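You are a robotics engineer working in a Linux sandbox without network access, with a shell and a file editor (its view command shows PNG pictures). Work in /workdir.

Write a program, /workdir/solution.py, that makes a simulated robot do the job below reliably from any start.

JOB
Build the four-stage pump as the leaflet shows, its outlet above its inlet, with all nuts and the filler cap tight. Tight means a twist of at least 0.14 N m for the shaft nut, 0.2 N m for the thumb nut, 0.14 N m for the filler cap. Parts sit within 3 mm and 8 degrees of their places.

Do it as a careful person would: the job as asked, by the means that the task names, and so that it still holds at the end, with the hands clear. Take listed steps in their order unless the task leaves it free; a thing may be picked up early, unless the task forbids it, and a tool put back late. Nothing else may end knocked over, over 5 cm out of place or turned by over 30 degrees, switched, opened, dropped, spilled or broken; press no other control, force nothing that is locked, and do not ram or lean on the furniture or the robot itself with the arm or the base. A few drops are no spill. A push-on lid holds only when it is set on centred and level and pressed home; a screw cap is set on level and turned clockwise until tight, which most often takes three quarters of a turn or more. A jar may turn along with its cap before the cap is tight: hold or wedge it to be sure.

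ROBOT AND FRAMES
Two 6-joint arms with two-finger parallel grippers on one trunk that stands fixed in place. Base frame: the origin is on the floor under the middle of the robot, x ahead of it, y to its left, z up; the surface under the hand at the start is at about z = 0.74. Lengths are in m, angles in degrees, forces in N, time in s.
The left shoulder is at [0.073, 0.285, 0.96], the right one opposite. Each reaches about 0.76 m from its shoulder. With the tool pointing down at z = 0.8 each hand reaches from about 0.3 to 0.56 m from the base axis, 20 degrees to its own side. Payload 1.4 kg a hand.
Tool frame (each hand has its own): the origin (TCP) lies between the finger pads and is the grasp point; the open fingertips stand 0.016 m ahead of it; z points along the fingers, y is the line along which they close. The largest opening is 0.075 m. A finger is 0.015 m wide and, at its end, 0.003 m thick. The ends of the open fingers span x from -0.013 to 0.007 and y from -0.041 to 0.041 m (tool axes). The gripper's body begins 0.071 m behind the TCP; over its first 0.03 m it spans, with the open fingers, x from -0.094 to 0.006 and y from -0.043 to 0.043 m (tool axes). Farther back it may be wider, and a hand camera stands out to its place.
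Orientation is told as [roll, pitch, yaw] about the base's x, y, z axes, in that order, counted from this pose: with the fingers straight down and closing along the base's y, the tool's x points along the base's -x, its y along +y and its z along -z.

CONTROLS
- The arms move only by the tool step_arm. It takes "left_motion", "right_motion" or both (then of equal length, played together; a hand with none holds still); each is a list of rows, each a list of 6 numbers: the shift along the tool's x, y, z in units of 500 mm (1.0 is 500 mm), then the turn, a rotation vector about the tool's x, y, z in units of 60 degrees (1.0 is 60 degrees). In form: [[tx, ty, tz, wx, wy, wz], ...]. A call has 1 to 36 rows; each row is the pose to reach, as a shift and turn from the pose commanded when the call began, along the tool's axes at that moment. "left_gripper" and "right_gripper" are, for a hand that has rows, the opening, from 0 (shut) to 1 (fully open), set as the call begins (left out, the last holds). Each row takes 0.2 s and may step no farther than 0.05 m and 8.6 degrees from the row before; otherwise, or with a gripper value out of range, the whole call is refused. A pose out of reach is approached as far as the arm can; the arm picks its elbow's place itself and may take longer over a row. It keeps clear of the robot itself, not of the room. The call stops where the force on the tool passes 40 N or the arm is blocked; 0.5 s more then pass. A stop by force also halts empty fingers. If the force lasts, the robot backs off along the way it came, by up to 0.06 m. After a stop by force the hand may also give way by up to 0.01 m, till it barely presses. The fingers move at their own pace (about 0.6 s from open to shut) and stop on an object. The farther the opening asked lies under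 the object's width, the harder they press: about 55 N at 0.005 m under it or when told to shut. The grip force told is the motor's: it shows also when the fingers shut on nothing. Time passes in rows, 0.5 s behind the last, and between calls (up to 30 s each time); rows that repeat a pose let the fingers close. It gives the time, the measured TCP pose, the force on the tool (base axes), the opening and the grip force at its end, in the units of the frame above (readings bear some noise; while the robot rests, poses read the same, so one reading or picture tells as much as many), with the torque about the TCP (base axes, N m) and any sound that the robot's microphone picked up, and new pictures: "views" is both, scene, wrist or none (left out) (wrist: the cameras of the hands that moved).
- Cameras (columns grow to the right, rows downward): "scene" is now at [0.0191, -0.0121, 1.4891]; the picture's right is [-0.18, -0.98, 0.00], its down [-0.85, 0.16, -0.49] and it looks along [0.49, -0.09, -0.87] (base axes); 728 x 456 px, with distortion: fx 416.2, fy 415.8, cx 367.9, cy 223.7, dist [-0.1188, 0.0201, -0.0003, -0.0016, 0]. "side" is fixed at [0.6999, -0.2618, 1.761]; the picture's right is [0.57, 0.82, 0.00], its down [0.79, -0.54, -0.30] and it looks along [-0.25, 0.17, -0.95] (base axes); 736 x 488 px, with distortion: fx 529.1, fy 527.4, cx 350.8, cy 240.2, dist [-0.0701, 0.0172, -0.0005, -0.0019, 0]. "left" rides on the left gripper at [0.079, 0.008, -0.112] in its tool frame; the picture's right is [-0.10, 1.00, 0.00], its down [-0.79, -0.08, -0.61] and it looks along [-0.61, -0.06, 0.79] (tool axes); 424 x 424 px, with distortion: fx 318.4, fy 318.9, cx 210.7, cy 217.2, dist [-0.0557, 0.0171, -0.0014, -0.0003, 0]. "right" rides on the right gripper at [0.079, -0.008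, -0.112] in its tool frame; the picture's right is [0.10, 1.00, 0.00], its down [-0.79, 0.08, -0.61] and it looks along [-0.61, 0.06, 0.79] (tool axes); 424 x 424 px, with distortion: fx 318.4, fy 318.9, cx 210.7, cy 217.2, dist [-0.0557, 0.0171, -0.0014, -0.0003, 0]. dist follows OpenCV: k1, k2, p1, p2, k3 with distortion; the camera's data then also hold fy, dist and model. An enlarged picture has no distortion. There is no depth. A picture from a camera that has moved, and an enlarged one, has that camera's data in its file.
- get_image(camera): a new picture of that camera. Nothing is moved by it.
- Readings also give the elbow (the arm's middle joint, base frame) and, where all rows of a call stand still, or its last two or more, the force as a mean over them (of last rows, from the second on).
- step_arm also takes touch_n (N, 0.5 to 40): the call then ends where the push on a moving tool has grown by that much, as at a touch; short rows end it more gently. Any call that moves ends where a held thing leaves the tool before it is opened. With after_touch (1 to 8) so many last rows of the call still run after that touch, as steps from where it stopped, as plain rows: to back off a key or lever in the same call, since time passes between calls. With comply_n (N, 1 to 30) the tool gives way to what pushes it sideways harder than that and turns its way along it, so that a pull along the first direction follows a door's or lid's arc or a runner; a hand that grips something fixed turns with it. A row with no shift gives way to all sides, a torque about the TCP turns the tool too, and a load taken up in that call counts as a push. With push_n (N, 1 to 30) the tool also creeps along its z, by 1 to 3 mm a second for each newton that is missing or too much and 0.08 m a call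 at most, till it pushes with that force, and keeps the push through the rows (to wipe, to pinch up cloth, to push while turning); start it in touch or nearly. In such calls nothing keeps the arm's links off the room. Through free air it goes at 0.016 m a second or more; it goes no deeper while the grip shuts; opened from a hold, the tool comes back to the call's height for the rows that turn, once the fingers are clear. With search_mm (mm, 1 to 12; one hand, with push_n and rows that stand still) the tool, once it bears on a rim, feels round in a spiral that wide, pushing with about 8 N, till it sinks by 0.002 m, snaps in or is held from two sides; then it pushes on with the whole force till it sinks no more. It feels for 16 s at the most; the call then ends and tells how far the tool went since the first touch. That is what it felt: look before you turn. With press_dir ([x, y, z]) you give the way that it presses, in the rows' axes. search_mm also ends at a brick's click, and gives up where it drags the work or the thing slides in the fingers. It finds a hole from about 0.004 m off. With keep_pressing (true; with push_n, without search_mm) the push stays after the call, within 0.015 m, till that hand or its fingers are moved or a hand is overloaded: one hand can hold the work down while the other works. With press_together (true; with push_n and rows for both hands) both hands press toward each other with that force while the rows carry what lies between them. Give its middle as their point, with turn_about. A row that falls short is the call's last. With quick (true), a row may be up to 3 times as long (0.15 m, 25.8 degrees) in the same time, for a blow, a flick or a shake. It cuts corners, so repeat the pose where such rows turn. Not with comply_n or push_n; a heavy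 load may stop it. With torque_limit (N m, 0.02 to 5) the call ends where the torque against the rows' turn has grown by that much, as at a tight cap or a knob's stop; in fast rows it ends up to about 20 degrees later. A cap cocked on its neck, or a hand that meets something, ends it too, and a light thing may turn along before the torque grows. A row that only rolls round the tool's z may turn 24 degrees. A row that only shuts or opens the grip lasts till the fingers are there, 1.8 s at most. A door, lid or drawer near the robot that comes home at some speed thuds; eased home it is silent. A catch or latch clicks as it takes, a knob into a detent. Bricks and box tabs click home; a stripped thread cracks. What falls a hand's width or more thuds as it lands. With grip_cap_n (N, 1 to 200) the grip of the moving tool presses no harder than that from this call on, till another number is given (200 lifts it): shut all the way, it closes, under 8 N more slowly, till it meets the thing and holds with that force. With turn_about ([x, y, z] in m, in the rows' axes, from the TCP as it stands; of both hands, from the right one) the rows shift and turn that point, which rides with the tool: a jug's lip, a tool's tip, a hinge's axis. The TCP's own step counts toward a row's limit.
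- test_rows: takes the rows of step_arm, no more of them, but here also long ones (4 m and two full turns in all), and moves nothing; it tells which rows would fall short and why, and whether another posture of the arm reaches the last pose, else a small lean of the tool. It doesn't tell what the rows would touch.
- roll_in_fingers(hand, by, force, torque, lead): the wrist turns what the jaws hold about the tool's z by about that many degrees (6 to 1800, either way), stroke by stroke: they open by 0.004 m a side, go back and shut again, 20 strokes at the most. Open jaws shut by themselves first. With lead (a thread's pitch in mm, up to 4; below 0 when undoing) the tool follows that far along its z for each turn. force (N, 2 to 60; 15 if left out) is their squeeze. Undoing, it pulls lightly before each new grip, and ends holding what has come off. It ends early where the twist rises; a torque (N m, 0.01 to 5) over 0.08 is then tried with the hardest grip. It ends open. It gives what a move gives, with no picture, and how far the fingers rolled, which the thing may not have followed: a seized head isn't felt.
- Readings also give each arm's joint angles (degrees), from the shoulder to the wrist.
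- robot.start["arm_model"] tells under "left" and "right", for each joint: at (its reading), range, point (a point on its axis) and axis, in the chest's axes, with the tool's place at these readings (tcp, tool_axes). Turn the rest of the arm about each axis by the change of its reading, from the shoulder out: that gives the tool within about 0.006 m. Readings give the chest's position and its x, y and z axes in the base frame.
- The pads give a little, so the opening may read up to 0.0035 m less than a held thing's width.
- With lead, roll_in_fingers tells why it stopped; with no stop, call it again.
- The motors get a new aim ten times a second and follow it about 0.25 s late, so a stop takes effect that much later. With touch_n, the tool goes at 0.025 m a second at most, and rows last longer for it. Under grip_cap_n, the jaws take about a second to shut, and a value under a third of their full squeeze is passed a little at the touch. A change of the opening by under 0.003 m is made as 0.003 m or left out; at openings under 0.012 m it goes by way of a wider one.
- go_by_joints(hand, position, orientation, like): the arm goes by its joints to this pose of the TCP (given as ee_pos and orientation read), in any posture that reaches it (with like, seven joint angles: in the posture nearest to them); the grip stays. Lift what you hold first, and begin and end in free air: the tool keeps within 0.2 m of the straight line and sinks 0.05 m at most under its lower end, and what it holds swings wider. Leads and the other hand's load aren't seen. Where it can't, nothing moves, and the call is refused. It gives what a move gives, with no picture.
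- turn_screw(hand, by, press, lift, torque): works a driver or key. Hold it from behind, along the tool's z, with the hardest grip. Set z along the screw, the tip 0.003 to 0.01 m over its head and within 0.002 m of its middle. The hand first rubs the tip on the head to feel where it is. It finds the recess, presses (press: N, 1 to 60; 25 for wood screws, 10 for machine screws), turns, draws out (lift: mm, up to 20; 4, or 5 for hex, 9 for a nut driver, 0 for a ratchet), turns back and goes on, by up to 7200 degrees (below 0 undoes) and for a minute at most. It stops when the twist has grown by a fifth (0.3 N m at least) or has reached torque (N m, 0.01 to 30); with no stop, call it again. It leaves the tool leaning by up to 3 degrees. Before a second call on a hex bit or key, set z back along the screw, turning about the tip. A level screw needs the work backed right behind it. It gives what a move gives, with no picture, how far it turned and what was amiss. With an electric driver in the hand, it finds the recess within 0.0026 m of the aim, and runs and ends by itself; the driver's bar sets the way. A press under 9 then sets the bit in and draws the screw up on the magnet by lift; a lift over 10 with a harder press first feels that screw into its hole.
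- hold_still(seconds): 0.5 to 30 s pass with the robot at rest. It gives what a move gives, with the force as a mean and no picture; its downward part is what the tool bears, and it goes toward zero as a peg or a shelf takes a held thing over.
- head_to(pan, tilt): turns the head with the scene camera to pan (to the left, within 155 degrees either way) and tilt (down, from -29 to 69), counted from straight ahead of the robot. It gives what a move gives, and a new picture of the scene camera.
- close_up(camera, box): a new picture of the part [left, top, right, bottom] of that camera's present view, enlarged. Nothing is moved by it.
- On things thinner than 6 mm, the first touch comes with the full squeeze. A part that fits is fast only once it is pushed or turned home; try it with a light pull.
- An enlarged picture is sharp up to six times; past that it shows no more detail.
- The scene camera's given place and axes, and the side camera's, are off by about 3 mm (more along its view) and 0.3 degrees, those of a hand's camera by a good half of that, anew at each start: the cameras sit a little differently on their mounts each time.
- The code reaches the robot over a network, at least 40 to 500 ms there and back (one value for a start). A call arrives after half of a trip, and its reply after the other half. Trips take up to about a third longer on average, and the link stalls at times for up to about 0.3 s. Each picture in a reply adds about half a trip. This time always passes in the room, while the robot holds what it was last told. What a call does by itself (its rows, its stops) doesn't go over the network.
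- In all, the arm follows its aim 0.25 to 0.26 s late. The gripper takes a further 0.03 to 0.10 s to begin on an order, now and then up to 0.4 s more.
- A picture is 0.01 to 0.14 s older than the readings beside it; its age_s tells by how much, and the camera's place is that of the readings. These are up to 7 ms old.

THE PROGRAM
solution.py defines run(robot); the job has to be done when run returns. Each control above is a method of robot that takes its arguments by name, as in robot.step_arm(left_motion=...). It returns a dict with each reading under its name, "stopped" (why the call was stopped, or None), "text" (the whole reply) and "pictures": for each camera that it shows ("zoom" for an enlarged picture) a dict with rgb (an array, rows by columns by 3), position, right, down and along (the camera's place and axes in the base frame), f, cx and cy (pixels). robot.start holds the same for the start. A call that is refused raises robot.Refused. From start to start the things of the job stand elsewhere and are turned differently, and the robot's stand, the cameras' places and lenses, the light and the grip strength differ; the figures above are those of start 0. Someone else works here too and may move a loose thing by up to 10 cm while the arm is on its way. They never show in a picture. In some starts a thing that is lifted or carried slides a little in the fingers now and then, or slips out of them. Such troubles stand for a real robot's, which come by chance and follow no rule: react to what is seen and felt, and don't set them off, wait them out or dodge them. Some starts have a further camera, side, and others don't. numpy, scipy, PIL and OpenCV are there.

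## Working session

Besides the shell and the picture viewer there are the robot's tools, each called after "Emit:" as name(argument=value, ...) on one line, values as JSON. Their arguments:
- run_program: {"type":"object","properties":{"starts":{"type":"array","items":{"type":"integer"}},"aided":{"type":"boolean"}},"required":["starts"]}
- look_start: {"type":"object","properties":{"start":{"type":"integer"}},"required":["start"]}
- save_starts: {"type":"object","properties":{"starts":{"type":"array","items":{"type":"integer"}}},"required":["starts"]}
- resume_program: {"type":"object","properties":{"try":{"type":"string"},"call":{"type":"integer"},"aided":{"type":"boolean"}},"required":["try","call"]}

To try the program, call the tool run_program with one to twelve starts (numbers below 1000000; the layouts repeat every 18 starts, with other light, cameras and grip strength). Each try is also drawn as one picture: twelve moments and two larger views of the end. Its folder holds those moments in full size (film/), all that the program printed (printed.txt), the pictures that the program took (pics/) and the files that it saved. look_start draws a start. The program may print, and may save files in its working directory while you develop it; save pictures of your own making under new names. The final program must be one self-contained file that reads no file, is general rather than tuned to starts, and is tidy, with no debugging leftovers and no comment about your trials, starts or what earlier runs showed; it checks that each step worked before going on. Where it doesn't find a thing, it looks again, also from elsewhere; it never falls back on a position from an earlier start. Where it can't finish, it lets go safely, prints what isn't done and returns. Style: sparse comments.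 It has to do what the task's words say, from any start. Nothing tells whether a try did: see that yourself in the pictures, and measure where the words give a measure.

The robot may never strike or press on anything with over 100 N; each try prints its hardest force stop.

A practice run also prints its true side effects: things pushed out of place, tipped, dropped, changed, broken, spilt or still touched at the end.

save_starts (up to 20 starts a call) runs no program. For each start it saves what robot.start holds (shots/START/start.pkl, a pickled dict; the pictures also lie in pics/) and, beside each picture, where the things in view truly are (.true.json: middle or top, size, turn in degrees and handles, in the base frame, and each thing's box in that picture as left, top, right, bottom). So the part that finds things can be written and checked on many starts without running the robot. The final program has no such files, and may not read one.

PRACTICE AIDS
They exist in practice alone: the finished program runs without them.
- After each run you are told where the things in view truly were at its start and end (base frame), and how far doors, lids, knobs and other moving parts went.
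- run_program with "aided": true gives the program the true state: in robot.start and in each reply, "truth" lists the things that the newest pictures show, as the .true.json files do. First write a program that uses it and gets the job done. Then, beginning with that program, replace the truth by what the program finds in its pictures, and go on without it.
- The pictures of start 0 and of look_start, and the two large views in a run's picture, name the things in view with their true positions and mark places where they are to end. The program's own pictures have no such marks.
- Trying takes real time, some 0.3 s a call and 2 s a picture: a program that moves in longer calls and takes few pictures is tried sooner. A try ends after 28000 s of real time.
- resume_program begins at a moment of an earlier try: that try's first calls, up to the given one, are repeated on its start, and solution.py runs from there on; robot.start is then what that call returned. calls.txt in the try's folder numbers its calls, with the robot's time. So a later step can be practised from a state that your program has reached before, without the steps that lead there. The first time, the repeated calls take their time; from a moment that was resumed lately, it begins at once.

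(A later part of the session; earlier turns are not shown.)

```bash
cd /workdir; sed -n 420,571p src/h_job.py; cat dev/harness.py dev/full.py dev/sub.py dev/build.sh
```

```text
            post = [np.interp(heading, headings, axis) for axis in posts.T]
            return grasp_pose(place.name, post + (z - place.seat) * UP, heading, lean)

        def swing(z, start, end, **options):
            return arm.follow([arm.angles(*pose_at(z, a)) for a in np.linspace(start, end, 16)[1:]], **options)

        for k, heading in enumerate(headings):
            if k:
                swing(z + 0.02, headings[k - 1], heading)
            else:
                self.go(arm, arm.nearest(*pose_at(z + 0.02, heading)), grip=size.opening)
            if np.linalg.norm(arm.pose()[0] - pose_at(z + 0.02, heading)[0]) > 0.012:
                raise Trouble("the hand does not get over the %s" % place.name)
            _, pump = self.see_pump(arm, min(z, 0.17))
            posts[k] = pump.t + pump.R @ [0, place.y, place.seat]
        arm.straight(*pose_at(z, first), speed=0.04)

        stops, turned, unseen, before = 0, 0.0, np.inf, np.inf
        while turned < 720 + 1.5 * 360 * (place.rest - place.seat) / PITCH:
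            if unseen > 500 or until and z < until + 0.001:
                pump, seen = self.see_on_post(arm, place, [z])
                posts[2] = pump.t + pump.R @ [0, place.y, place.seat]
                if seen and 500 < unseen < np.inf and seen > before - 0.3 * PITCH * unseen / 360:
                    log("STALLED", seen)
                    return arm, seen < place.seat + 0.001
                z, unseen, before = seen or z, 0.0, seen or np.inf
            end = last if until is None else max(last, first - (z - until) / PITCH * 360)
            if end > first - 15:
                break
            arm.grip(size.squeeze)
            if not arm.holds(size):
                raise Trouble("the fingers missed the %s" % place.name)
            free = swing(z - 0.002, first, end, spin=40 if z > place.seat + 0.0012 else 25, torque_limit=place.torque)
            heading = bearing(-arm.pose()[1][:, 0])
            log("stroke z %.1f" % (z * 1e3), "to %.0f" % heading, free, (arm.pose()[0] - pose_at(z, heading)[0]) * 1e3, arm.force, arm.torque, arm.width)
            turned, unseen = turned + first - heading, unseen + first - heading
            z = max(z - (first - heading) / 360 * PITCH, place.seat)
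            arm.grip(size.opening)
            stops = 0 if free else stops + 1
            if stops > 1 and first - heading < 30 or stops > 4 or end > last:
                break
            swing(z, heading, first, spin=42)
        if firm and stops > 1:
            swing(z, heading, first, spin=42)
            arm.grip(size.squeeze)
            free = swing(z - 0.002, first, first - 30, spin=20, torque_limit=1.5 * place.torque)
            log("firm", free, "%.0f" % (first - bearing(-arm.pose()[1][:, 0])), arm.force, arm.torque, arm.width)
            arm.grip(size.opening)
        return arm, stops > 1 or until is not None

    # ------------------------------------------------------------ the whole job

    def prepare(self):
        for arm in self.arms:
            arm.jump(arm.home)
        self.bench = find_pump(self.head)
        self.planner = Planner(self.bench, self.arms)
        Survey(self.bench, self.head)
        for arm in self.arms:
            self.calibrate(arm)
            self.park(arm)

    def recover(self):
        for arm in self.arms:
            if arm.held:
                self.put_aside(arm)
            arm.grip(min(arm.width + 0.012, 0.075))
            self.park(arm)

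    def seat(self, arm, place):
        """Sees to it that the part is all the way down its post; gives its height."""
        for _ in range(5):
            z = self.inspect(arm, place)
            if z is None:
                raise Trouble("the %s is not on its post" % place.name)
            if z < place.rest + (0.0025 if place.torque else 0.0013):
                return z
            self.press_home(arm, place, z)
        raise Trouble("the %s does not go all the way down" % place.name)

    def screw_down(self, arm, place, z):
        """The head would tip under one tight thumb nut, so the first is only run down till the second is tight."""
        until = place.seat + 0.0002 if place is THUMB_NUTS[0] else None
        arm, tight = self.tighten(arm, place, z, until, firm=place not in THUMB_NUTS)
        z = self.inspect(arm, place)
        if not tight or z is None or z > place.seat + 0.0013:
            raise Trouble("the %s is not screwed home" % place.name)
        for nut in THUMB_NUTS if place is THUMB_NUTS[1] else []:
            arm, tight = self.tighten(arm, nut, nut.seat, firm=True)
            if not tight:
                raise Trouble("a thumb nut is not tight")

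    def all_loose(self, name):
        """Whether every part of this kind that is still to be fitted stands on the table."""
        Survey(self.bench, self.head)
        return [part.name for part in self.bench.loose].count(name) >= [place.name for place in STEPS[self.done:]].count(name)

    def install(self, place):
        arm = self.nearest_arm(self.bench.t)
        self.planner.start_afresh()
        for attempt in range(8):
            try:
                if attempt:
                    self.recover()
                if not attempt or self.all_loose(place.name) or self.inspect(arm, place) is None:
                    arm = self.put_on(place)
                z = self.seat(arm, place)
                if place.torque:
                    self.screw_down(arm, place, z)
                self.bench.built.append(Part(place.name, self.bench.at(place.y, place.seat), self.bench.R))
                return
            except self.mishaps as trouble:
                log("TROUBLE", trouble)
                checkpoint("t%d.%d" % (self.done, attempt), self)
                reason = trouble
                self.planner.shun_last()
        raise Trouble(reason)

    def build(self):
        for place in STEPS[self.done:]:
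            checkpoint(self.done, self)
            self.install(place)
            self.done += 1

    def withdraw(self):
        """Sets down what is held and takes both hands clear."""
        for _ in range(3):
            with suppress(*self.mishaps):
                return self.recover()
        print("The hands could not be taken clear.")

    def stands_true(self):
        """Whether the pump still stands in its fixture as it did."""
        bench = self.bench
        view = self.head.look(box_points(bench.at(0, 0.09), [0.07, 0.09, 0.11]))
        fit = search_model(view, bench.edges(), bench.t, bench.R, slack(1, 1))
        shift = fit.t + 0.18 * fit.R[:, 2] - bench.at(0, 0.18)
        log("stands", "%.2f" % fit.score, shift * 1e3)
        return fit.score > 0.3 and np.linalg.norm(shift) < 0.005


def run(robot):
    job = Job(robot)
    try:
        job.prepare()
        job.build()
    except job.mishaps as trouble:
        print("Stopped: %s. Not done: %s." % (trouble, ", ".join(place.name for place in STEPS[job.done:])))
    if job.bench:
        job.withdraw()
        if not job.stands_true():
            print("The pump does not stand true in its fixture.")


# ===== dev harness =====
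import pickle, time, sys, traceback, io
np.set_printoptions(precision=2, suppress=True, linewidth=200)
real_run = run
View.__getstate__ = lambda s: {k: v for k, v in vars(s).items() if k not in ('rgb', 'channels', 'mask')}
RAW = []; KEPT = []; CALLS = [0]; CKPT = {}; LOG = []; CLOCK = [0]
def keep(tag, view, **k):
    d = dict(tag=tag, png=cv2.imencode('.jpg', view.rgb, [cv2.IMWRITE_JPEG_QUALITY, 96])[1], p=view.p, R=view.R, f=view.f, c=view.c, call=CALLS[0], mask=cv2.imencode('.png', view.mask)[1]); d.update(k); KEPT.append(d)
def log(*a):
    LOG.append('%4d %5.0f ' % (CALLS[0], CLOCK[0]) + ' '.join(str(x) for x in a))
    with open('live.txt', 'a') as f: f.write(LOG[-1] + '\n')
def sounds(arm):
    return ''
class Proxy:
    def __init__(s, robot): s._r = robot; s.start = robot.start; s.Refused = robot.Refused; s.truth = robot.start.get('truth'); s.seen = set()
    def __getattr__(s, name):
        f = getattr(s._r, name)
        def call(**k):
            CALLS[0] += 1
            r = f(**k)
            RAW.append((CALLS[0], name, {k: v for k, v in r.items() if k not in ('pictures', 'text', 'truth')}, {k: (v['position'], v['right'], v['down'], v['along']) for k, v in r.get('pictures', {}).items()}))
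            CLOCK[0] = r.get('clock', CLOCK[0])
            if r.get('truth'): s.truth = r['truth']
            extra = [l for l in r['text'].split('\n') if not l.startswith(('clock', 'left_', 'right_', 'left joints', 'right joints', 'chest', 'head pan')) and l.strip()]
            if name != 'close_up' and (extra or r.get('stopped')): log('   >>', name, r.get('stopped'), ' | '.join(extra)[:300])
            return r
        return call
class _P(pickle.Pickler):
    def persistent_id(s, o):
        if isinstance(o, Proxy): return 'robot'
        if isinstance(o, type) and globals().get(o.__name__) is o and o is not SimpleNamespace: return o.__name__
def checkpoint(tag, state):
    b = io.BytesIO(); _P(b).dump(state); CKPT[tag] = (CALLS[0], b.getvalue()); log('CHECKPOINT', tag, CALLS[0])
def restore(run, tag, robot):
    n, b = pickle.load(open(f'/workdir/runs/{run}/ckpt.pkl', 'rb'))[tag]
    class U(pickle.Unpickler):
        def persistent_load(s, k): return robot if k == 'robot' else globals()[k]
        def find_class(s, m, n): return robot.Refused if n == 'Refused' else super().find_class(m, n)
    CALLS[0] = n
    return U(io.BytesIO(b)).load()
def run(robot):
    t0 = time.time()
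    try: main(Proxy(robot))
    except Exception:
        log(traceback.format_exc()); print(traceback.format_exc()[-500:])
    pickle.dump(KEPT, open('kept.pkl', 'wb')); pickle.dump(MOVES, open('moves.pkl', 'wb')); pickle.dump(RAW, open('raw.pkl', 'wb')); pickle.dump(CKPT, open('ckpt.pkl', 'wb')); open('log.txt', 'w').write('\n'.join(LOG) + '\n')
    print(' | '.join(l.split(None, 3)[0] + ' ' + l.split(None, 3)[3][:46] for l in LOG if ' TROUBLE ' in l)[:600])
    print('calls', CALLS[0], 'clock %.0f' % CLOCK[0], 'real %.0f' % (time.time() - t0), 'cpu %.0f' % time.process_time())
MOVES = []
_follow = Arm.follow
def _logged(self, path, **k):
    before = (self.aim, self.q); r = _follow(self, path, **k)
    MOVES.append((CALLS[0], self.hand, before[0], before[1], np.atleast_2d(path)[-1], self.aim, self.q, k.get('speed', .2), k.get('keep', 1), self.held and self.held.name))
    return r
Arm.follow = _logged
def main(robot): real_run(robot)
def sub(f,*pairs):
    s=open('/workdir/src/'+f).read()
    for a,b in pairs:
        assert s.count(a)==1,(f,a,s.count(a))
        s=s.replace(a,b)
    open('/workdir/src/'+f,'w').write(s)
#!/bin/sh
cd /workdir; cat src/*.py dev/harness.py "$@" > solution.py; python3 -c "import ast;ast.parse(open('solution.py').read())"
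```

```bash
cd /workdir; cat src/e_bench.py src/g_survey.py
```

```text
# ---------------------------------------------------------------- what stands where

def kind(radius, height, waist, tips, hue, period=360.0, weight=0.0):
    """A part's size, the radius where it is gripped, the fingertips' height there, its colour and its symmetry."""
    return SimpleNamespace(radius=radius * MM, height=height * MM, waist=waist * MM, tips=tips * MM, period=period,
                           opening=(2 * waist + 11) * MM, release=(2 * waist + (6 if waist > 20 else 11)) * MM,
                           squeeze=(2 * waist - 8) * MM, hue=hue, weight=weight)


KINDS = {
    "seal": kind(12, 11, 12, 2, (-0.04, 0.13)),
    "impeller": kind(23.5, 12, 23.5, 1.5, (0, 0), 60),
    "sleeve": kind(9.5, 12, 9.5, 2.5, (0.13, -0.38)),
    "diffuser": kind(29, 28, 29, 17, (-0.07, 0.17), weight=0.45),
    "shaft nut": kind(9.7, 14, 9.7, 4, (-0.06, 0.15), 360 / 14),
    "head": kind(29, 40, 12.3, 26.5, (-1.2, 0), weight=2.1),
    "collar": kind(9, 8, 9, 1.5, (0.93, 0.08)),
    "thumb nut": kind(13, 14, 13, 4, (0.14, -0.54), 360 / 16, 0.3),
    "cap": kind(14.6, 14, 14.6, 3, (-0.06, 0.16), 360 / 18, 0.3),
}
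CORNER = np.array([0.004, 0.0, 0.0155])
OWN_BODY = [[0, 0, 0.158, 0.405, 0, 0.01, 0.885], [0.06, 0.3, 0, 0, 0, 0.06, 1.1], [0.06, -0.3, 0, 0, 0, 0.06, 1.1]]


class Part:
    def __init__(self, name, t, R=EYE):
        self.name, self.t, self.R = name, np.array(t, float), R

    @property
    def size(self):
        return KINDS[self.name]

    @property
    def yaw(self):
        return bearing(self.R[:, 0])

    def outline(self, margin=0.0):
        """Points round the part, for framing a picture."""
        r = self.size.radius
        flat = [r * toward(a) for a in range(0, 360, 45)]
        if self.name == "head":
            flat += [np.array(v) * MM for v in ([-47, 0, 0], [0, 63, 0], [0, -63, 0])]
        flat = np.array(flat) + margin * unit(np.array(flat))
        return self.t + np.vstack([flat - margin / 2 * UP, flat + (self.size.height + margin / 2) * UP]) @ self.R.T

    def blocks(self):
        """Upright rounded boxes: x, y, half length, half width, yaw, rounding, top."""
        x, y, z = self.t
        if self.name != "head":
            return [[x, y, 0, 0, 0, self.size.radius, z + self.size.height]]
        port = self.t - 0.03 * self.R[:, 0]
        top = z + HEAD.top * MM
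        return [[x, y, 0, 0, 0, 0.029, top], [x, y, 0, 0.05, self.yaw, 0.012, top], [x, y, 0, 0, 0, 0.0123, z + 0.04],
                [port[0], port[1], 0.016, 0.011, self.yaw, 0, top]]

    def balls(self):
        """Balls that fill the part."""
        r = min(self.size.radius, self.size.height / 2)
        spots = (self.size.radius - r) * toward(np.arange(0, 360, 45)) + r * UP
        if self.name == "head":
            r, spots = 0.013, np.vstack([0.016 * toward(np.arange(0, 360, 45)), [[-0.035, 0, 0], [0, 0.05, 0.006], [0, -0.05, 0.006]]]) + 0.013 * UP
        return np.c_[self.t + spots @ self.R.T, np.full(len(spots), r)]

    def solids(self):
        """Cylinders and boxes that hide what lies behind, in the part's own frame."""
        if self.name == "head":
            return head_solids()
        tiers = {"impeller": [(22, 9), (9.1, 12)], "diffuser": [(29, 23.6), (23.4, 28)]}.get(self.name)
        tiers = np.array(tiers) * MM if tiers else [(self.size.radius * 0.96, self.size.height)]
        return np.array([[0, 0, r, 0, top] for r, top in tiers]), np.zeros((0, 2, 3))


def grasp_pose(name, t, heading, lean):
    """The tool's pose with its fingertips beside a part that stands at t."""
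    R = leaning(heading, lean)
    short = (3.1 - 0.06 * np.asarray(lean, float)[..., None]) * MM
    return t + KINDS[name].tips * UP - short * toward(heading) - R @ CORNER, R


def gaps(points, radii, blocks):
    """Least distance from each ball to the blocks."""
    x, y, long, wide, yaw, rounding, top = np.asarray(blocks, np.float32).T
    points = points.astype(np.float32)
    dx, dy, above = points[..., :1] - x, points[..., 1:2] - y, points[..., 2:] - top
    c, s = np.cos(yaw * np.float32(DEG)), np.sin(yaw * np.float32(DEG))
    beside = np.hypot((np.abs(dx * c + dy * s) - long).clip(min=0), (np.abs(dy * c - dx * s) - wide).clip(min=0)) - rounding
    outside = np.hypot(beside.clip(min=0), above.clip(min=0))
    return (outside + np.maximum(beside, above).clip(max=0)).min(-1) - radii


class Bench:
    """The pump, the loose parts and the tray."""

    def __init__(self, t, R):
        self.t, self.R = t, R
        self.level = t[2]
        self.loose, self.built, self.tray, self.walls = [], [], [], []
        self.tabletop = None

    def at(self, y, z):
        return self.t + self.R @ [0, y, z]

    @property
    def yaw(self):
        return bearing(self.R[:, 0])

    def solids(self):
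        """What the built parts hide, in the pump's frame."""
        cylinders, boxes = [np.zeros((0, 5))], [np.zeros((0, 2, 3))]
        for part in self.built:
            t = (part.t - self.t) @ self.R
            own = part.solids()
            cylinders.append(own[0] + [t[0], t[1], 0, t[2], t[2]])
            boxes.append(own[1] + t)
        return np.vstack(cylinders), np.vstack(boxes)

    def edges(self):
        """Edge model of the pump as far as it is built."""
        solids = self.solids()
        large = [((part.t - self.t) @ self.R, part_edges(part.name)) for part in self.built if part.name in ("diffuser", "head")]

        def edges(eye):
            parts = [model(eye - t) + np.r_[t, np.zeros(8)] for t, model in large[-2:]]
            return unhidden(np.vstack([base_edges(eye)] + parts), eye, *solids)
        return edges

    def edges_of(self, part, pump):
        """Edge model of a part on the pump, without what the pump hides."""
        t, R = (part.t - pump.t) @ pump.R, pump.R.T @ part.R
        cylinders, boxes = (np.vstack(pair) for pair in zip(base_solids(), self.solids()))

        def edges(eye):
            E = part_edges(part.name)(eye)
            return unhidden(np.c_[t + E[:, :3] @ R.T, E], t + R @ eye, cylinders, boxes, 0.001)[:, 3:]
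        return edges

    def outlines(self):
        """Corner points of convex pieces that make up the pump."""
        d = PUMP
        pieces = [box_points([0, 0, 9], [d.fixture_x, d.fixture_y, 9]), box_points([0, 0, 35], [28, 30, 22]),
                  box_points([0, 0, d.shaft_top / 2], [5, 5, d.shaft_top / 2])]
        pieces += [box_points([0, s * d.rod_y, d.rod_top / 2], [4, 4, d.rod_top / 2]) for s in (-1, 1)]
        return [self.t + piece * MM @ self.R.T for piece in pieces] + [part.outline() for part in self.built]

    def blocks(self, without=None):
        d, yaw = PUMP, self.yaw
        pump = [[0, 0, d.fixture_x, d.fixture_y, 0, 22], [0, 0, 0, 0, d.body_r, d.ring_top], [-30, 0, 20, 13, 0, 48],
                [0, 0, 0, 0, d.hex_r, d.shaft_top]] + [[0, s * d.rod_y, 0, 0, 4, d.rod_top] for s in (-1, 1)]
        blocks = [[*(self.t + self.R @ [x, y, 0])[:2], long, wide, yaw, r, self.level + top]
                  for x, y, long, wide, r, top in np.array(pump) * MM]
        return blocks + [b for part in self.loose + self.built if part is not without for b in part.blocks()]

    def clearance(self, arm, p, R, width, without=None, load=None):
        """Least gap round the hand and the forearm; the fingers may come close to the table and the tray."""
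        balls = hand_balls(round(width / MM))
        if load is not None:
            balls = np.vstack([balls, load])
        points = p[..., None, :] + balls[:, :3] @ np.swapaxes(R, -1, -2)
        low, high = points.reshape(-1, 3).min(0) - 0.07, points.reshape(-1, 3).max(0) + 0.07
        blocks = self.blocks(without)
        near = [b for b in blocks if b[6] > low[2] and (low[:2] - 0.08 < b[:2]).all() and (b[:2] < high[:2] + 0.08).all()]
        forearm = np.nan_to_num(arm.forearm(p, R), nan=2.0)
        floor = self.tray + [[0, 0, 9, 9, 0, 0, self.level]]
        return np.min([gaps(points[..., FINGER_BALLS:, :], balls[FINGER_BALLS:, 3], floor).min(-1),
                       gaps(points, balls[:, 3], near + self.walls + OWN_BODY).min(-1),
                       gaps(forearm, 0.048, [b for b in blocks if b[6] > self.level + 0.1]).min(-1)], axis=0)

    def strain(self, arm, p, R, width, without=None, load=None, least=0.003):
        """Cost of poses from their nearness to joint limits and to things; infinite where they can't be had."""
        q = arm.angles(p, R)
        margin = arm.link.margin(q)
        cost = np.full(margin.shape, np.inf)
        ok = margin > 1.0
        if ok.any():
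            gap = self.clearance(arm, np.broadcast_to(p, ok.shape + (3,))[ok], R[ok], width, without, load)
            stretch = np.exp(-(q[ok, 2] / DEG + 45) / 18)
            cost[ok] = np.where(gap > least, 3 * np.exp(-margin[ok] / 3) + 6 * np.exp(-np.abs(gap) / 0.005) + stretch, np.inf)
        return cost


# ---------------------------------------------------------------- surveying the table

TABLE = 0.74
CELL = 0.002


def largest(mask):
    """Cells (row, column) of the largest patch of a mask."""
    _, labels, stats, _ = cv2.connectedComponentsWithStats(mask.astype(np.uint8))
    return np.argwhere(labels == 1 + np.argmax(stats[1:, 4])) if len(stats) > 1 else np.zeros((0, 2), int)


def disc(radius):
    return cv2.getStructuringElement(cv2.MORPH_ELLIPSE, (2 * radius + 1,) * 2)


def morphed(mask, how, radius):
    return cv2.morphologyEx(mask.astype(np.uint8), how, disc(radius)) > 0


def tint(rgb):
    """Brightness, redness and blueness, as logarithms."""
    r, g, b = np.moveaxis(np.log(rgb + 8.0), -1, 0)
    return np.stack([g, r - g, b - g], -1)


class HeadCamera:
    def __init__(self, robot):
        self.robot, self.lens = robot, None

    def turn(self, pan, tilt):
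        self.lens = View(self.robot.head_to(pan=pan, tilt=tilt)["pictures"]["scene"])

    def look(self, points):
        return View(self.robot.close_up(camera="scene", box=self.lens.box_round(points))["pictures"]["zoom"])

    @staticmethod
    def uncertainty(_):
        return slack(0.3, 0.1)


class Chart:
    """A picture laid flat on the table, in colours relative to the table's."""

    ORIGIN = np.array([0.14, -0.58])
    SHAPE = (370, 580)

    def __init__(self, view):
        self.view = view
        self.points = self.place(np.stack(np.indices(self.SHAPE), -1))
        self.valid = view.shows(self.points)
        colours = tint(view.sample(self.points))
        self.table = np.median(colours[self.valid & (np.abs(self.points[..., 0] - 0.52) < 0.2)], axis=0)
        self.colours = colours - self.table
        self.light, self.red, self.blue = np.moveaxis(self.colours, -1, 0)
        self.green = self.valid & (self.red < -0.6)
        self.bluish = self.valid & (self.blue - self.red > 0.38) & ~self.green
        self.plain = morphed(self.valid & (np.abs(self.light) < 0.35) & (np.abs(self.blue - self.red) < 0.07), cv2.MORPH_OPEN, 3)

    def place(self, cells):
        xy = self.ORIGIN + np.asarray(cells) * CELL
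        return np.concatenate([xy, np.full(xy.shape[:-1] + (1,), TABLE)], -1)

    def hull(self, cells, grow=0):
        mask = np.zeros(self.SHAPE, np.uint8)
        if len(cells) > 2:
            cv2.fillConvexPoly(mask, cv2.convexHull(np.round(cells[:, ::-1]).astype(np.int32)), 1)
        return morphed(mask, cv2.MORPH_DILATE if grow > 0 else cv2.MORPH_ERODE, abs(grow))

    def shade(self, points, grow=1):
        """The cells that a convex thing hides."""
        return self.hull((self.view.on_level(self.view.pixel(points), TABLE)[:, :2] - self.ORIGIN) / CELL, grow)

    def footprint(self, block, grow):
        x, y, long, wide, yaw, _, top = block
        return self.shade([x, y, (TABLE + top) / 2] + box_points(0, [long, wide, (top - TABLE) / 2]) @ about(2, yaw * DEG).T, grow)

    def tabletop(self):
        labels = cv2.connectedComponents(self.plain.astype(np.uint8))[1]
        middle = self.plain & (np.abs(self.points[..., 0] - 0.55) < 0.1) & (np.abs(self.points[..., 1]) < 0.4)
        return self.hull(np.argwhere(np.isin(labels, np.unique(labels[middle]))), -2)

    def tray(self):
        cells = largest(self.bluish)
        if len(cells) < 2000:
            return []
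        top = TABLE + 0.012
        rim = self.view.on_level(self.view.pixel(self.place(cells)), top - 0.006)[:, :2]
        middle, sides, yaw = cv2.minAreaRect(rim.astype(np.float32))
        return [[*middle, *np.divide(sides, 2), yaw, 0, top]]

    def leaflet(self):
        """A wall along the foot of the leaflet's stand."""
        white = self.valid & (self.light > 0.03) & (self.blue - self.red > 0.08) & (self.points[..., 0] > 0.55)
        cells = largest(morphed(morphed(white, cv2.MORPH_OPEN, 1), cv2.MORPH_CLOSE, 2))
        if len(cells) < 1500:
            return []
        sheet = self.hull(cells)
        columns = np.flatnonzero(sheet.any(0))
        foot = self.place(np.c_[sheet.argmax(0)[columns], columns])
        inner = foot[len(foot) // 5:-len(foot) // 5]
        slope, offset = np.polyfit(inner[:, 1], inner[:, 0], 1)
        ends = foot[foot[:, 0] < slope * foot[:, 1] + offset + 0.01][[0, -1], 1]
        return [[slope * ends.mean() + offset + 0.15, ends.mean(), 0.15, np.ptp(ends) / 2 + 0.005, -np.arctan(slope) / DEG, 0, TABLE + 0.3]]

    def things(self, seen, tray):
        """The cells where something covers the table or the tray."""
        weight = (self.plain & seen).astype(np.float32)[..., None]
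        smooth = cv2.GaussianBlur(np.dstack([self.colours * weight, weight]), (0, 0), 12)
        odd = np.linalg.norm((self.colours - smooth[..., :3] / (smooth[..., 3:] + 1e-4)) * [1, 1.5, 1.5], axis=-1)
        covered = cv2.GaussianBlur(odd.clip(max=0.3), (0, 0), 1.5) > 0.045 + np.median(odd[self.plain])
        for block in tray:
            floor = self.footprint(block, -5)
            covered &= ~self.footprint(block, 2)
            if (floor & self.bluish).any():
                covered |= floor & (self.blue - self.red < 0.78 * np.median((self.blue - self.red)[floor & self.bluish]))
        return ndimage.binary_fill_holes(morphed(covered & seen, cv2.MORPH_CLOSE, 2))


def find_pump(camera):
    """The pump's base: the green thing that its edge model fits."""
    for pan, tilt in ((0, 56), (15, 54), (-15, 54), (0, 48)):
        camera.turn(pan, tilt)
        chart = Chart(camera.lens)
        green = morphed(chart.green, cv2.MORPH_CLOSE, 4)
        for _ in range(2):
            cells = largest(green)
            if len(cells) > 300:
                green[tuple(cells.T)] = False
                t = chart.view.on_level(chart.view.pixel(chart.place(cells.mean(0))), TABLE + 0.022) - 0.022 * UP
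                view = camera.look(box_points(t + 0.07 * UP, [0.07, 0.09, 0.1]))
                fit = search_model(view, base_edges, t, EYE, slack([8, 8, 0.1], [0.02, 0.02, 2]))
                log("pump", fit.t * 1e3, rotvec(fit.R) / DEG, fit.score)
                if fit.score > 0.4:
                    return Bench(fit.t, fit.R)
    raise Trouble("the pump's base is not in sight")


class Survey:
    """Brings the list of loose parts up to date from one camera's view."""

    def __init__(self, bench, camera, points=None):
        self.bench, self.camera = bench, camera
        self.chart = chart = Chart(camera.look(box_points([0.52, 0, TABLE], [0.36, 0.58, 0]) if points is None else points))
        if points is None:
            bench.tabletop, bench.tray = chart.tabletop(), chart.tray() or bench.tray
            bench.walls = bench.walls or chart.leaflet()
        self.seen = chart.valid & bench.tabletop
        for block in bench.walls + OWN_BODY[:1] * isinstance(camera, HeadCamera):
            self.seen &= ~chart.footprint(block, 2)
        for solid in bench.outlines():
            self.seen &= ~chart.shade(solid, 2)
        self.covered = chart.things(self.seen, bench.tray)
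        bench.loose = [part for part in bench.loose if self.still_there(part)]
        for part in bench.loose:
            self.covered &= ~chart.shade(part.outline(), 3)
        for _ in range(30):
            depth = cv2.distanceTransform(self.covered.astype(np.uint8), cv2.DIST_L2, 5) * CELL
            cell = np.unravel_index(depth.argmax(), depth.shape)
            if depth[cell] < 0.0065:
                break
            self.identify(chart.place(cell), depth[cell])

    def still_there(self, part):
        top = part.t + part.size.radius * toward(np.arange(0, 360, 45)) + min(part.size.height, 0.024) * UP
        cells = self.chart.shade(top, 0)
        return (cells & self.seen).sum() < 0.4 * cells.sum() + 1 or self.covered[cells & self.seen].mean() > 0.5

    def identify(self, spot, radius):
        """Looks closely at a patch and lists the part whose edges and colour fit it best."""
        bench, chart = self.bench, self.chart
        view = self.camera.look(box_points(spot, [0.05, 0.05, 0.02]))
        for solid in bench.outlines():
            view.cover(solid)
        in_tray = bench.tray and gaps(spot + 0.005 * UP, 0, bench.tray) < 0
        B = self.camera.uncertainty(spot)
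        B = widened(B @ B.T, [3 + 150 * radius] * 2 + [0.3], [0.1, 0.1, 5])
        best, rating = None, 0.42
        for name, size in KINDS.items():
            if not 0.25 * size.radius < radius < 1.5 * size.radius + 0.008:
                continue
            t = chart.view.on_level(chart.view.pixel(spot), TABLE + size.height / 2) * [1, 1, 0] + (TABLE + 0.0035 * bool(in_tray)) * UP
            rim = 0.78 * size.radius * toward(np.arange(0, 360, 15)) + min(size.height, 0.028) * UP
            if name == "head" and not (chart.green & chart.shade(t + rim)).any():
                continue
            yaws = np.arange(0, size.period, 10) if size.period < 360 or name == "head" else [0]
            fit = max((fit_model(view, part_edges(name), t, about(2, yaw * DEG), B, 2) for yaw in yaws), key=by_score)
            hue = (np.median(tint(view.sample(fit.t + rim[None]))[0], axis=0) - chart.table)[1:]
            score = fit.score - 0.3 * np.linalg.norm(hue - size.hue)
            if score > rating:
                best, rating = Part(name, fit.t, upright(fit.R) @ fit.R), score
        log("identify", spot[:2], "%.0f" % (radius * 1e3), best and best.name, "%.2f" % rating)
        if best is None:
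            keep("unknown", view, spot=spot)
        self.covered &= ~chart.shade(spot + (radius + 0.004) * toward(np.arange(0, 360, 30)))
        if best:
            self.covered &= ~chart.shade(best.outline(), 3)
            bench.loose = [part for part in bench.loose if np.linalg.norm(part.t - best.t) > best.size.radius] + [best]
```

```bash
cd /workdir; cat src/f_plan.py; cat dev/lib.py; cat dev/sum.py
```

```text
# ---------------------------------------------------------------- the steps and how to reach them

def step(name, seat, post=PUMP.shaft_top, y=0.0, yaw=None, thread=0.0, torque=None):
    """A part's place: its foot's height when seated, when it meets its post, and when it meets the thread."""
    return SimpleNamespace(name=name, seat=seat * MM, entry=post * MM, rest=(seat + thread) * MM, y=y * MM, yaw=yaw,
                           torque=torque)


def leaflet_steps():
    steps = [step("seal", 47.3)]
    for rise in (0, 24, 48):
        steps += [step("impeller", 58 + rise, yaw=30), step("sleeve", 70 + rise), step("diffuser", 53 + rise)]
    steps += [step("impeller", 130, yaw=30), step("shaft nut", 142, thread=8, torque=0.25), step("diffuser", 125, 157),
              step("head", 149, PUMP.rod_top - HEAD.ear_low, yaw=0)]
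    steps += [step("collar", 173, PUMP.rod_top, s * PUMP.rod_y) for s in (1, -1)]
    steps += [step("thumb nut", 181, PUMP.rod_top, s * PUMP.rod_y, thread=7.7, torque=0.35) for s in (1, -1)]
    return steps + [step("cap", 181.3, 189, thread=4, torque=0.25)]


STEPS = leaflet_steps()
THUMB_NUTS = [place for place in STEPS if place.name == "thumb nut"]
LEANS = np.r_[0:20:5, 20:58:2.5][:, None]
HEADINGS = np.arange(-130, 131, 5.0)
HOVER = 0.01


def longest_run(flags):
    """First and last index of the longest run of true flags."""
    edges = np.flatnonzero(np.diff(np.r_[0, flags, 0])).reshape(-1, 2)
    first, end = edges[np.argmax(edges[:, 1] - edges[:, 0])] if len(edges) else (0, 1)
    return first, end - 1


class Planner:
    """Weighs arms, leans and headings; costs are tables of lean by heading."""

    def __init__(self, bench, arms):
        self.bench, self.arms = bench, arms
        self.headings = bench.yaw + HEADINGS
        self.start_afresh()

    def start_afresh(self):
        self.last, self.failed, self.setbacks = None, [], 0

    def shun_last(self):
        """Makes grips like the last one dearer and strokes shorter, so that the next try differs."""
        self.failed, self.last = self.failed + [self.last] * bool(self.last), None
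        self.setbacks += 1

    def grip_costs(self, arm, part, spot=None):
        """Cost of having the fingers round a part where it stands, or at another spot."""
        t = part.t if spot is None else spot
        askew = self.headings - bearing(t - arm.link.base)
        near = np.abs(askew) < (80 if part.name == "head" else 65)
        p, R = grasp_pose(part.name, t, self.headings[near], LEANS)
        cost = np.full((len(LEANS), len(askew)), np.inf)
        cost[:, near] = self.bench.strain(arm, p, R, part.size.opening, part)
        cost[:, near] += 4 * (arm.margin(p + (part.size.height + 0.005) * UP, R) < 0.5)
        return cost + (askew / 50) ** 2

    def place_costs(self, arm, place):
        """Cost of bringing a part onto its post, and the height down to which the hand can take it."""
        size, bench = KINDS[place.name], self.bench
        lowest = np.full((len(LEANS), len(HEADINGS)), np.inf)
        going = np.ones(lowest.shape, bool) & (np.abs(self.headings - bearing(bench.t - arm.link.base)) < 70)
        strains = []
        for z in np.linspace(place.entry + HOVER, place.rest, 3 + int((place.entry - place.rest) / 0.012)):
            strain = np.full(lowest.shape, np.inf)
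            p, R = grasp_pose(place.name, bench.at(place.y, z), self.headings, LEANS)
            strain[going] = bench.strain(arm, p[going], R[going], size.release, least=0.001)
            needed = z > place.entry - 0.035
            going &= strain < (np.inf if needed else 3.2)
            lowest[going] = z
            if needed:
                strains.append(strain)
        fall = (lowest - place.rest) * (250 if place.name == "diffuser" else 50)
        return 2 * np.mean(strains, axis=0) + fall + (HEADINGS / 45) ** 2, lowest

    def pairing(self, arm, part, first, second, turn):
        """The best lean, and headings at both ends that turn the part by as much as asked."""
        cost = first[:, :, None] + second[:, None, :] + np.maximum(LEANS - 20, 3 * (20 - LEANS))[..., None] / 40
        for plan in self.failed:
            if plan.arm is arm:
                cost = cost + 2 * np.exp(-((LEANS[..., None] - plan.lean) / 10) ** 2 - ((self.headings[:, None] - plan.pick) / 20) ** 2)
        excess = np.zeros(cost.shape[1:]) if turn is None else wrap(HEADINGS - HEADINGS[:, None] - turn, part.size.period)
        cost[:, np.abs(excess) > 2.501] = np.inf
        i, j, k = np.unravel_index(cost.argmin(), cost.shape)
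        return SimpleNamespace(cost=cost[i, j, k], arm=arm, part=part, lean=LEANS[i, 0], turn=turn, cell=(i, k),
                               pick=self.headings[j] + excess[j, k], place=self.headings[k], spot=None)

    def turn_for(self, part, place):
        return None if place.yaw is None else self.bench.yaw + place.yaw - part.yaw

    def direct(self, place, parts, arms):
        """The best way of one of these parts straight to its place."""
        plans = []
        for arm in arms:
            costs, lowest = self.place_costs(arm, place)
            for part in parts:
                plans.append(self.pairing(arm, part, self.grip_costs(arm, part), costs, self.turn_for(part, place)))
                plans[-1].lowest = lowest[plans[-1].cell]
        return min(plans, key=lambda plan: plan.cost)

    def free_spots(self, part):
        """Roomy places on the table near the robot."""
        bench = self.bench
        x, y = np.meshgrid(np.arange(0.36, 0.58, 0.03), np.arange(-0.33, 0.34, 0.03))
        spots = np.c_[x.ravel(), y.ravel(), np.full(x.size, bench.level)]
        room = gaps(spots, np.ptp(part.outline(), axis=0)[:2].max() / 2, bench.blocks(part) + bench.tray + bench.walls)
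        chosen = []
        for k in np.argsort(-room.clip(max=0.06) + 0.05 * np.linalg.norm(spots - bench.t + [0.05, 0, 0], axis=1)):
            if room[k] > 0.02 and all(np.linalg.norm(spots[k] - other) > 0.055 for other in chosen):
                chosen.append(spots[k])
        return chosen[:14]

    def staged(self, place, part):
        """The best first leg of a way that sets the part down and takes it anew."""
        picks = {arm: self.grip_costs(arm, part) for arm in self.arms}
        places = {arm: self.place_costs(arm, place)[0] for arm in self.arms}
        whole = self.turn_for(part, place) if part.name == "head" else None
        best, least = None, np.inf
        for spot in self.free_spots(part):
            there = {arm: self.grip_costs(arm, part, spot) for arm in self.arms}
            for turn in [None] if whole is None else np.arange(-120, 121, 30.0):
                first = min((self.pairing(arm, part, picks[arm], there[arm], turn) for arm in self.arms), key=lambda plan: plan.cost)
                rest = None if whole is None else whole - turn
                total = first.cost + min(self.pairing(arm, part, there[arm], places[arm], rest).cost for arm in self.arms)
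                if total < least:
                    best, least, first.spot = first, total, spot
        return best, least

    def best(self, place, parts):
        plan = self.direct(place, parts, self.arms)
        least = plan.cost - 1.5
        for part in parts if plan.cost > 7 else []:
            leg, total = self.staged(place, part)
            if total < least:
                plan, least = leg, total
        return plan

    def refined(self, plan, place):
        """The plan made anew for the part as the hand's camera has found it."""
        arm, part = plan.arm, plan.part
        if plan.spot is None:
            return self.direct(place, [part], [arm])
        leg = self.pairing(arm, part, self.grip_costs(arm, part), self.grip_costs(arm, part, plan.spot), plan.turn)
        leg.spot = plan.spot
        return leg

    def turning_room(self, arm, place, leans):
        """Which headings leave room for the hand all the way down a thread."""
        free = True
        for z, margin in ((place.rest + 0.02, 0.5), (place.rest + 0.003, 3), (place.seat, 3)):
            p, R = grasp_pose(place.name, self.bench.at(place.y, z), self.headings, leans)
            gap = self.bench.clearance(arm, p + 0.003 * UP, R, KINDS[place.name].opening)
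            free = free & (arm.margin(p, R) > margin) & (gap > 0.005)
        return free

    def strokes(self, place, at_hand):
        """The arm, lean and headings with the longest stroke for turning a nut."""
        options = []
        for arm in self.arms:
            for lean, free in zip(LEANS[:, 0], self.turning_room(arm, place, LEANS)):
                first, last = self.headings[list(longest_run(free))]
                middle = np.clip(self.bench.yaw, first + 75, last - 75) if last - first > 150 else (first + last) / 2
                half = min(last - first, 150) / 2 * max(0.85 ** self.setbacks, 0.6)
                options.append((2 * half * (1 if arm is at_hand else 0.75) - abs(lean - 20), arm, lean, middle + half, middle - half))
        return max(options, key=lambda option: option[0])[1:]
import glob, pickle, sys, time
for f in sorted(glob.glob('/workdir/src/*.py')): exec(compile(open(f).read(), f, 'exec'))
np.set_printoptions(precision=4, suppress=True, linewidth=200)
def as_view(d):
    v = View(dict(position=d['p'], right=d['R'][:, 0], down=d['R'][:, 1], along=d['R'][:, 2], f=d['f'][0], fy=d['f'][1], cx=d['c'][0], cy=d['c'][1], rgb=cv2.imdecode(d['png'], 1)))
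    v.mask = cv2.imdecode(d['mask'], 0); v.d = d
    return v
def kept(pattern, tag=None):
    out = []
    for f in sorted(glob.glob(f'/workdir/runs/{pattern}/kept.pkl')):
        for d in pickle.load(open(f, 'rb')):
            d['run'] = f.split('/')[-2]
            if tag is None or d['tag'] == tag or (isinstance(tag, tuple) and d['tag'] in tag): out.append(d)
    return out
def drawn(v, *models, scale=1, gamma=1, label=None):
    im = cv2.resize((255 * (v.rgb / 255.) ** gamma).astype(np.uint8), None, fx=scale, fy=scale, interpolation=cv2.INTER_CUBIC if scale >= 1 else cv2.INTER_AREA)
    for k, (model, t, R) in enumerate(models):
        cam = v.seen_from(t, R); E = model(cam[0]); E = E[v.shows(E[:, :3], cam)]
        for q in v.pixel(E[:, :3], cam): cv2.circle(im, tuple(np.round(((q + .5) * scale - .5) * 16).astype(int)), 16, [(255, 255, 0), (255, 0, 255), (0, 255, 255)][k % 3], -1, cv2.LINE_AA, 4)
    if label: cv2.putText(im, label, (3, 13), 0, .45, (0, 0, 0), 3); cv2.putText(im, label, (3, 13), 0, .45, (255, 255, 255), 1)
    return im
def show(ims, cols, out='/tmp/m.png'):
    h = max(i.shape[0] for i in ims); w = max(i.shape[1] for i in ims); rows = -(-len(ims) // cols)
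    W = np.zeros((rows * h, cols * w, 3), np.uint8)
    for k, i in enumerate(ims): W[k // cols * h:k // cols * h + i.shape[0], k % cols * w:k % cols * w + i.shape[1]] = i
    cv2.imwrite(out, W[:, :, ::-1])

# ---- bundle fit of dimensions
_unhidden = unhidden
class Replay:
    mode = None; keep = None
def unhidden(E, eye, *a, **k):
    if Replay.mode == 'play': return E[Replay.keep]
    tagged = _unhidden(np.c_[E, np.arange(len(E))], eye, *a, **k)
    Replay.keep = tagged[:, -1].astype(int)
    return tagged[:, :-1]
def bundle(items, get, put, sigma, spans=(6, 5, 4, 3, 3, 3), shared=True):
    """items: dicts v, model, t, R, B (twist prior about t0,R0), group"""
    x0 = get().copy(); x = x0.copy(); n = len(x)
    for it in items: it.setdefault('t0', it['t']); it.setdefault('R0', it['R'])
    for span in spans:
        H = np.diag(1 / sigma ** 2); g = (x0 - x) / sigma ** 2; back = []; allr = []
        for it in items:
            v = it['v']; cam = v.seen_from(it['t'], it['R']); Replay.mode = None; put(x)
            E = it['model'](cam[0]); ok = v.shows(E[:, :3], cam); E = E[ok]
            u, nr, tg = edge_pixels(v, E, cam); off, st = find_steps(v, E, u, nr, tg, span + 1)
            j = np.argmax(st / (st.max(1, keepdims=True) + 1e-6) / (1 + (off / span * 2) ** 2), 1); i = np.arange(len(j)); r = off[i, j]
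            w = st[i, j] / (st[i, j] + .02) / (1 + (r / (span / 3)) ** 2) ** 2 / 1.0
            Replay.mode = 'play'; J = np.zeros((len(E), n))
            for k in range(n):
                y = x.copy(); y[k] += sigma[k] * 1e-3; put(y); E2 = it['model'](cam[0])
                if len(E2) == len(ok): J[:, k] = ((v.pixel(E2[ok, :3], cam) - u) * nr).sum(1) / (sigma[k] * 1e-3)
            Replay.mode = None
            A = np.einsum('ni,nij->nj', nr, pixel_motion(v, E[:, :3], it['t'], it['R']))
            P = np.linalg.inv(it['B'] @ it['B'].T); e = np.r_[it['t0'] - it['t'], rotvec(it['R0'] @ it['R'].T)]
            Haa = np.linalg.inv((A * w[:, None]).T @ A + P); Hax = (A * w[:, None]).T @ J; ga = A.T @ (w * r) + P @ e
            H += (J * w[:, None]).T @ J - Hax.T @ Haa @ Hax; g += J.T @ (w * r) - Hax.T @ Haa @ ga; back.append((Haa, Hax, ga)); allr.append(r); it['r'] = r
        dx = np.linalg.solve(H, g); x = x + dx
        for it, (Haa, Hax, ga) in zip(items, back): it['t'], it['R'] = twisted(it['t'], it['R'], Haa @ (ga - Hax @ dx))
        r = np.abs(np.concatenate(allr)); print('  span', span, 'median %.2f' % np.median(r), 'within 1px %.2f' % (r < 1).mean())
    put(x); return x, np.sqrt(np.diag(np.linalg.inv(H)))
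def ns_access(ns, fixed=(), sig={}, default=1.5):
    keys = list(vars(ns))
    def put(x):
        for k, v in zip(keys, x): setattr(ns, k, float(v))
    return (lambda: np.array([getattr(ns, k) for k in keys], float)), put, np.array([1e-3 if k in fixed else sig.get(k, default) for k in keys]), keys
def turned_access(kind):
    rims, walls, knurl = TURNED[kind]; slots = [(r, k) for r in rims for k in (0, 1)] + [(w, 0) for w in walls] + ([(knurl, 1)] if knurl else [])
    def put(x):
        for (o, k), v in zip(slots, x): o[k] = round(float(v), 6)
    sig = np.full(len(slots), .4)
    if knurl: sig[-1] = .01
    return (lambda: np.array([o[k] for o, k in slots], float)), put, sig
KIND = {'shaft seal': 'seal', 'shaft sleeve': 'sleeve', 'rod collar': 'collar', 'outlet head': 'head'}
def multi_yaw(v, model, t, B, yaws):
    return max((fit_model(v, model, t, about(2, y * DEG), B, count=2) for y in yaws), key=lambda f: f.score)
import json
PUMPS={0:(0.495,-0.05),1:(.495,0),11:(.495,0),6:(.495,.05),15:(.495,.05),2:(.495,.05),13:(.495,.05),4:(.495,.1),10:(.495,.1),12:(.495,.1),3:(.495,.1),5:(.495,.15),16:(.495,.15),7:(.395,.15),14:(.545,0),9:(.545,.05),8:(.595,.05),17:(.595,.1)}
def layout(i):
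    s=pickle.load(open(f'/workdir/shots/{i}/start.pkl','rb')); th=json.load(open(f'/workdir/shots/{i}/pics/000_scene.true.json'))['things']
    b=Bench(np.r_[PUMPS[i],.74]-[.005,0,0],EYE)
    for x in th: b.loose.append(Part(KIND.get(x['name'],x['name']),x['centre'][:2]+[x['foot_top_z'][0]],about(2,(x['yaw']+90*(x['name']=='outlet head'))*DEG)))
    g=lambda n:[p.t for p in b.loose if p.name==n]; d=(g('shaft nut')[0]-g('seal')[0])/4; c=g('collar')[0]
    b.loose+=[Part('thumb nut',c+2*d),Part('thumb nut',c+3*d),Part('cap',c+4*d)]
    m=(c+g('shaft nut')[0])/2; b.tray=[[m[0],m[1],.14,.06,bearing(d),0,.752]]
    return s,b
def log(*a): pass
def keep(*a, **k): pass
class Fake:
    Refused = Trouble
    def __init__(s, start): s.start = start
def offline(i):
    s, b = layout(i); job = Job(Fake(s)); job.bench = b
    return job
import io
def load(run, tag):
    n, b = pickle.load(open(f'/workdir/runs/{run}/ckpt.pkl', 'rb'))[tag]
    class U(pickle.Unpickler):
        def persistent_load(s, k): return None if k == 'robot' else globals()[k]
        def find_class(s, m, n): return Trouble if n == 'Refused' else super().find_class(m, n)
    return U(io.BytesIO(b)).load()
import re,sys,glob,numpy as np
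def vecs(l): return [np.array(v.split(),float) for v in re.findall(r'\[([-\d. e+]+)\]',l)]
for f in sorted(glob.glob(f'/workdir/runs/{sys.argv[1]}/log.txt')):
    out=[]; step=None; L=open(f).read().split('\n'); last=None; wig=0; lows={}
    for l in L:
        w=l.split()
        if len(w)<3: continue
        if w[2]=='CHECKPOINT' and w[3].isdigit(): step=w[3]
        say=lambda s: out.append(f'{step}@{w[0]}:{s}')
        if w[2]=='gripped':
            m=float(w[w.index('miss')+1])
            if m>2.5: say(f'miss{m}')
        elif w[2]=='held':
            v=vecs(l); sc=float([x for x in w if re.match(r'-?\d\.\d\d$',x)][0])
            if np.linalg.norm(v[0])>2.2 or np.linalg.norm(v[1])>4 or sc<.5: say('held %.2f %.1fmm %.0fdeg'%(sc,np.linalg.norm(v[0]),np.linalg.norm(v[1])))
        elif w[2]=='lined': last=float(w[4])
        elif w[2]=='lower' and last is not None:
            if last>1.5: say(f'lined{last}')
            last=None
        elif w[2]=='wiggled':
            if out and out[-1].startswith(f'{step}@') and 'wig' in out[-1]: out[-1]+='+'
            else: say('wig')
        elif w[2]=='go' and float(w[5])<-1: say('spare'+w[5])
        elif w[2]=='TROUBLE': say('TROUBLE '+' '.join(w[3:])[:40])
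        elif w[2] in('set','hooked','pulled','press'): say(w[2])
        elif w[2]=='>>' and 'torque' not in l and 'twist' not in l and w[3]!='go_by_joints':
            t=' '.join(w[4:]); t='body' if "robot's body" in t else t[:70]
            if not(out and out[-1].endswith(t)): say(t)
        elif w[2]=='sight':
            sc=float([x for x in w if re.match(r'-?\d\.\d\d$',x)][0])
            if sc<.55: say('sight %.2f'%sc)
        elif w[2]=='pump' and re.match(r'-?\d\.\d\d$',w[3]) and float(w[3])<.4: say('pump'+w[3])
    print(f.split('/')[-2],'; '.join(out)[:int(sys.argv[2]) if len(sys.argv)>2 else 1500])
```

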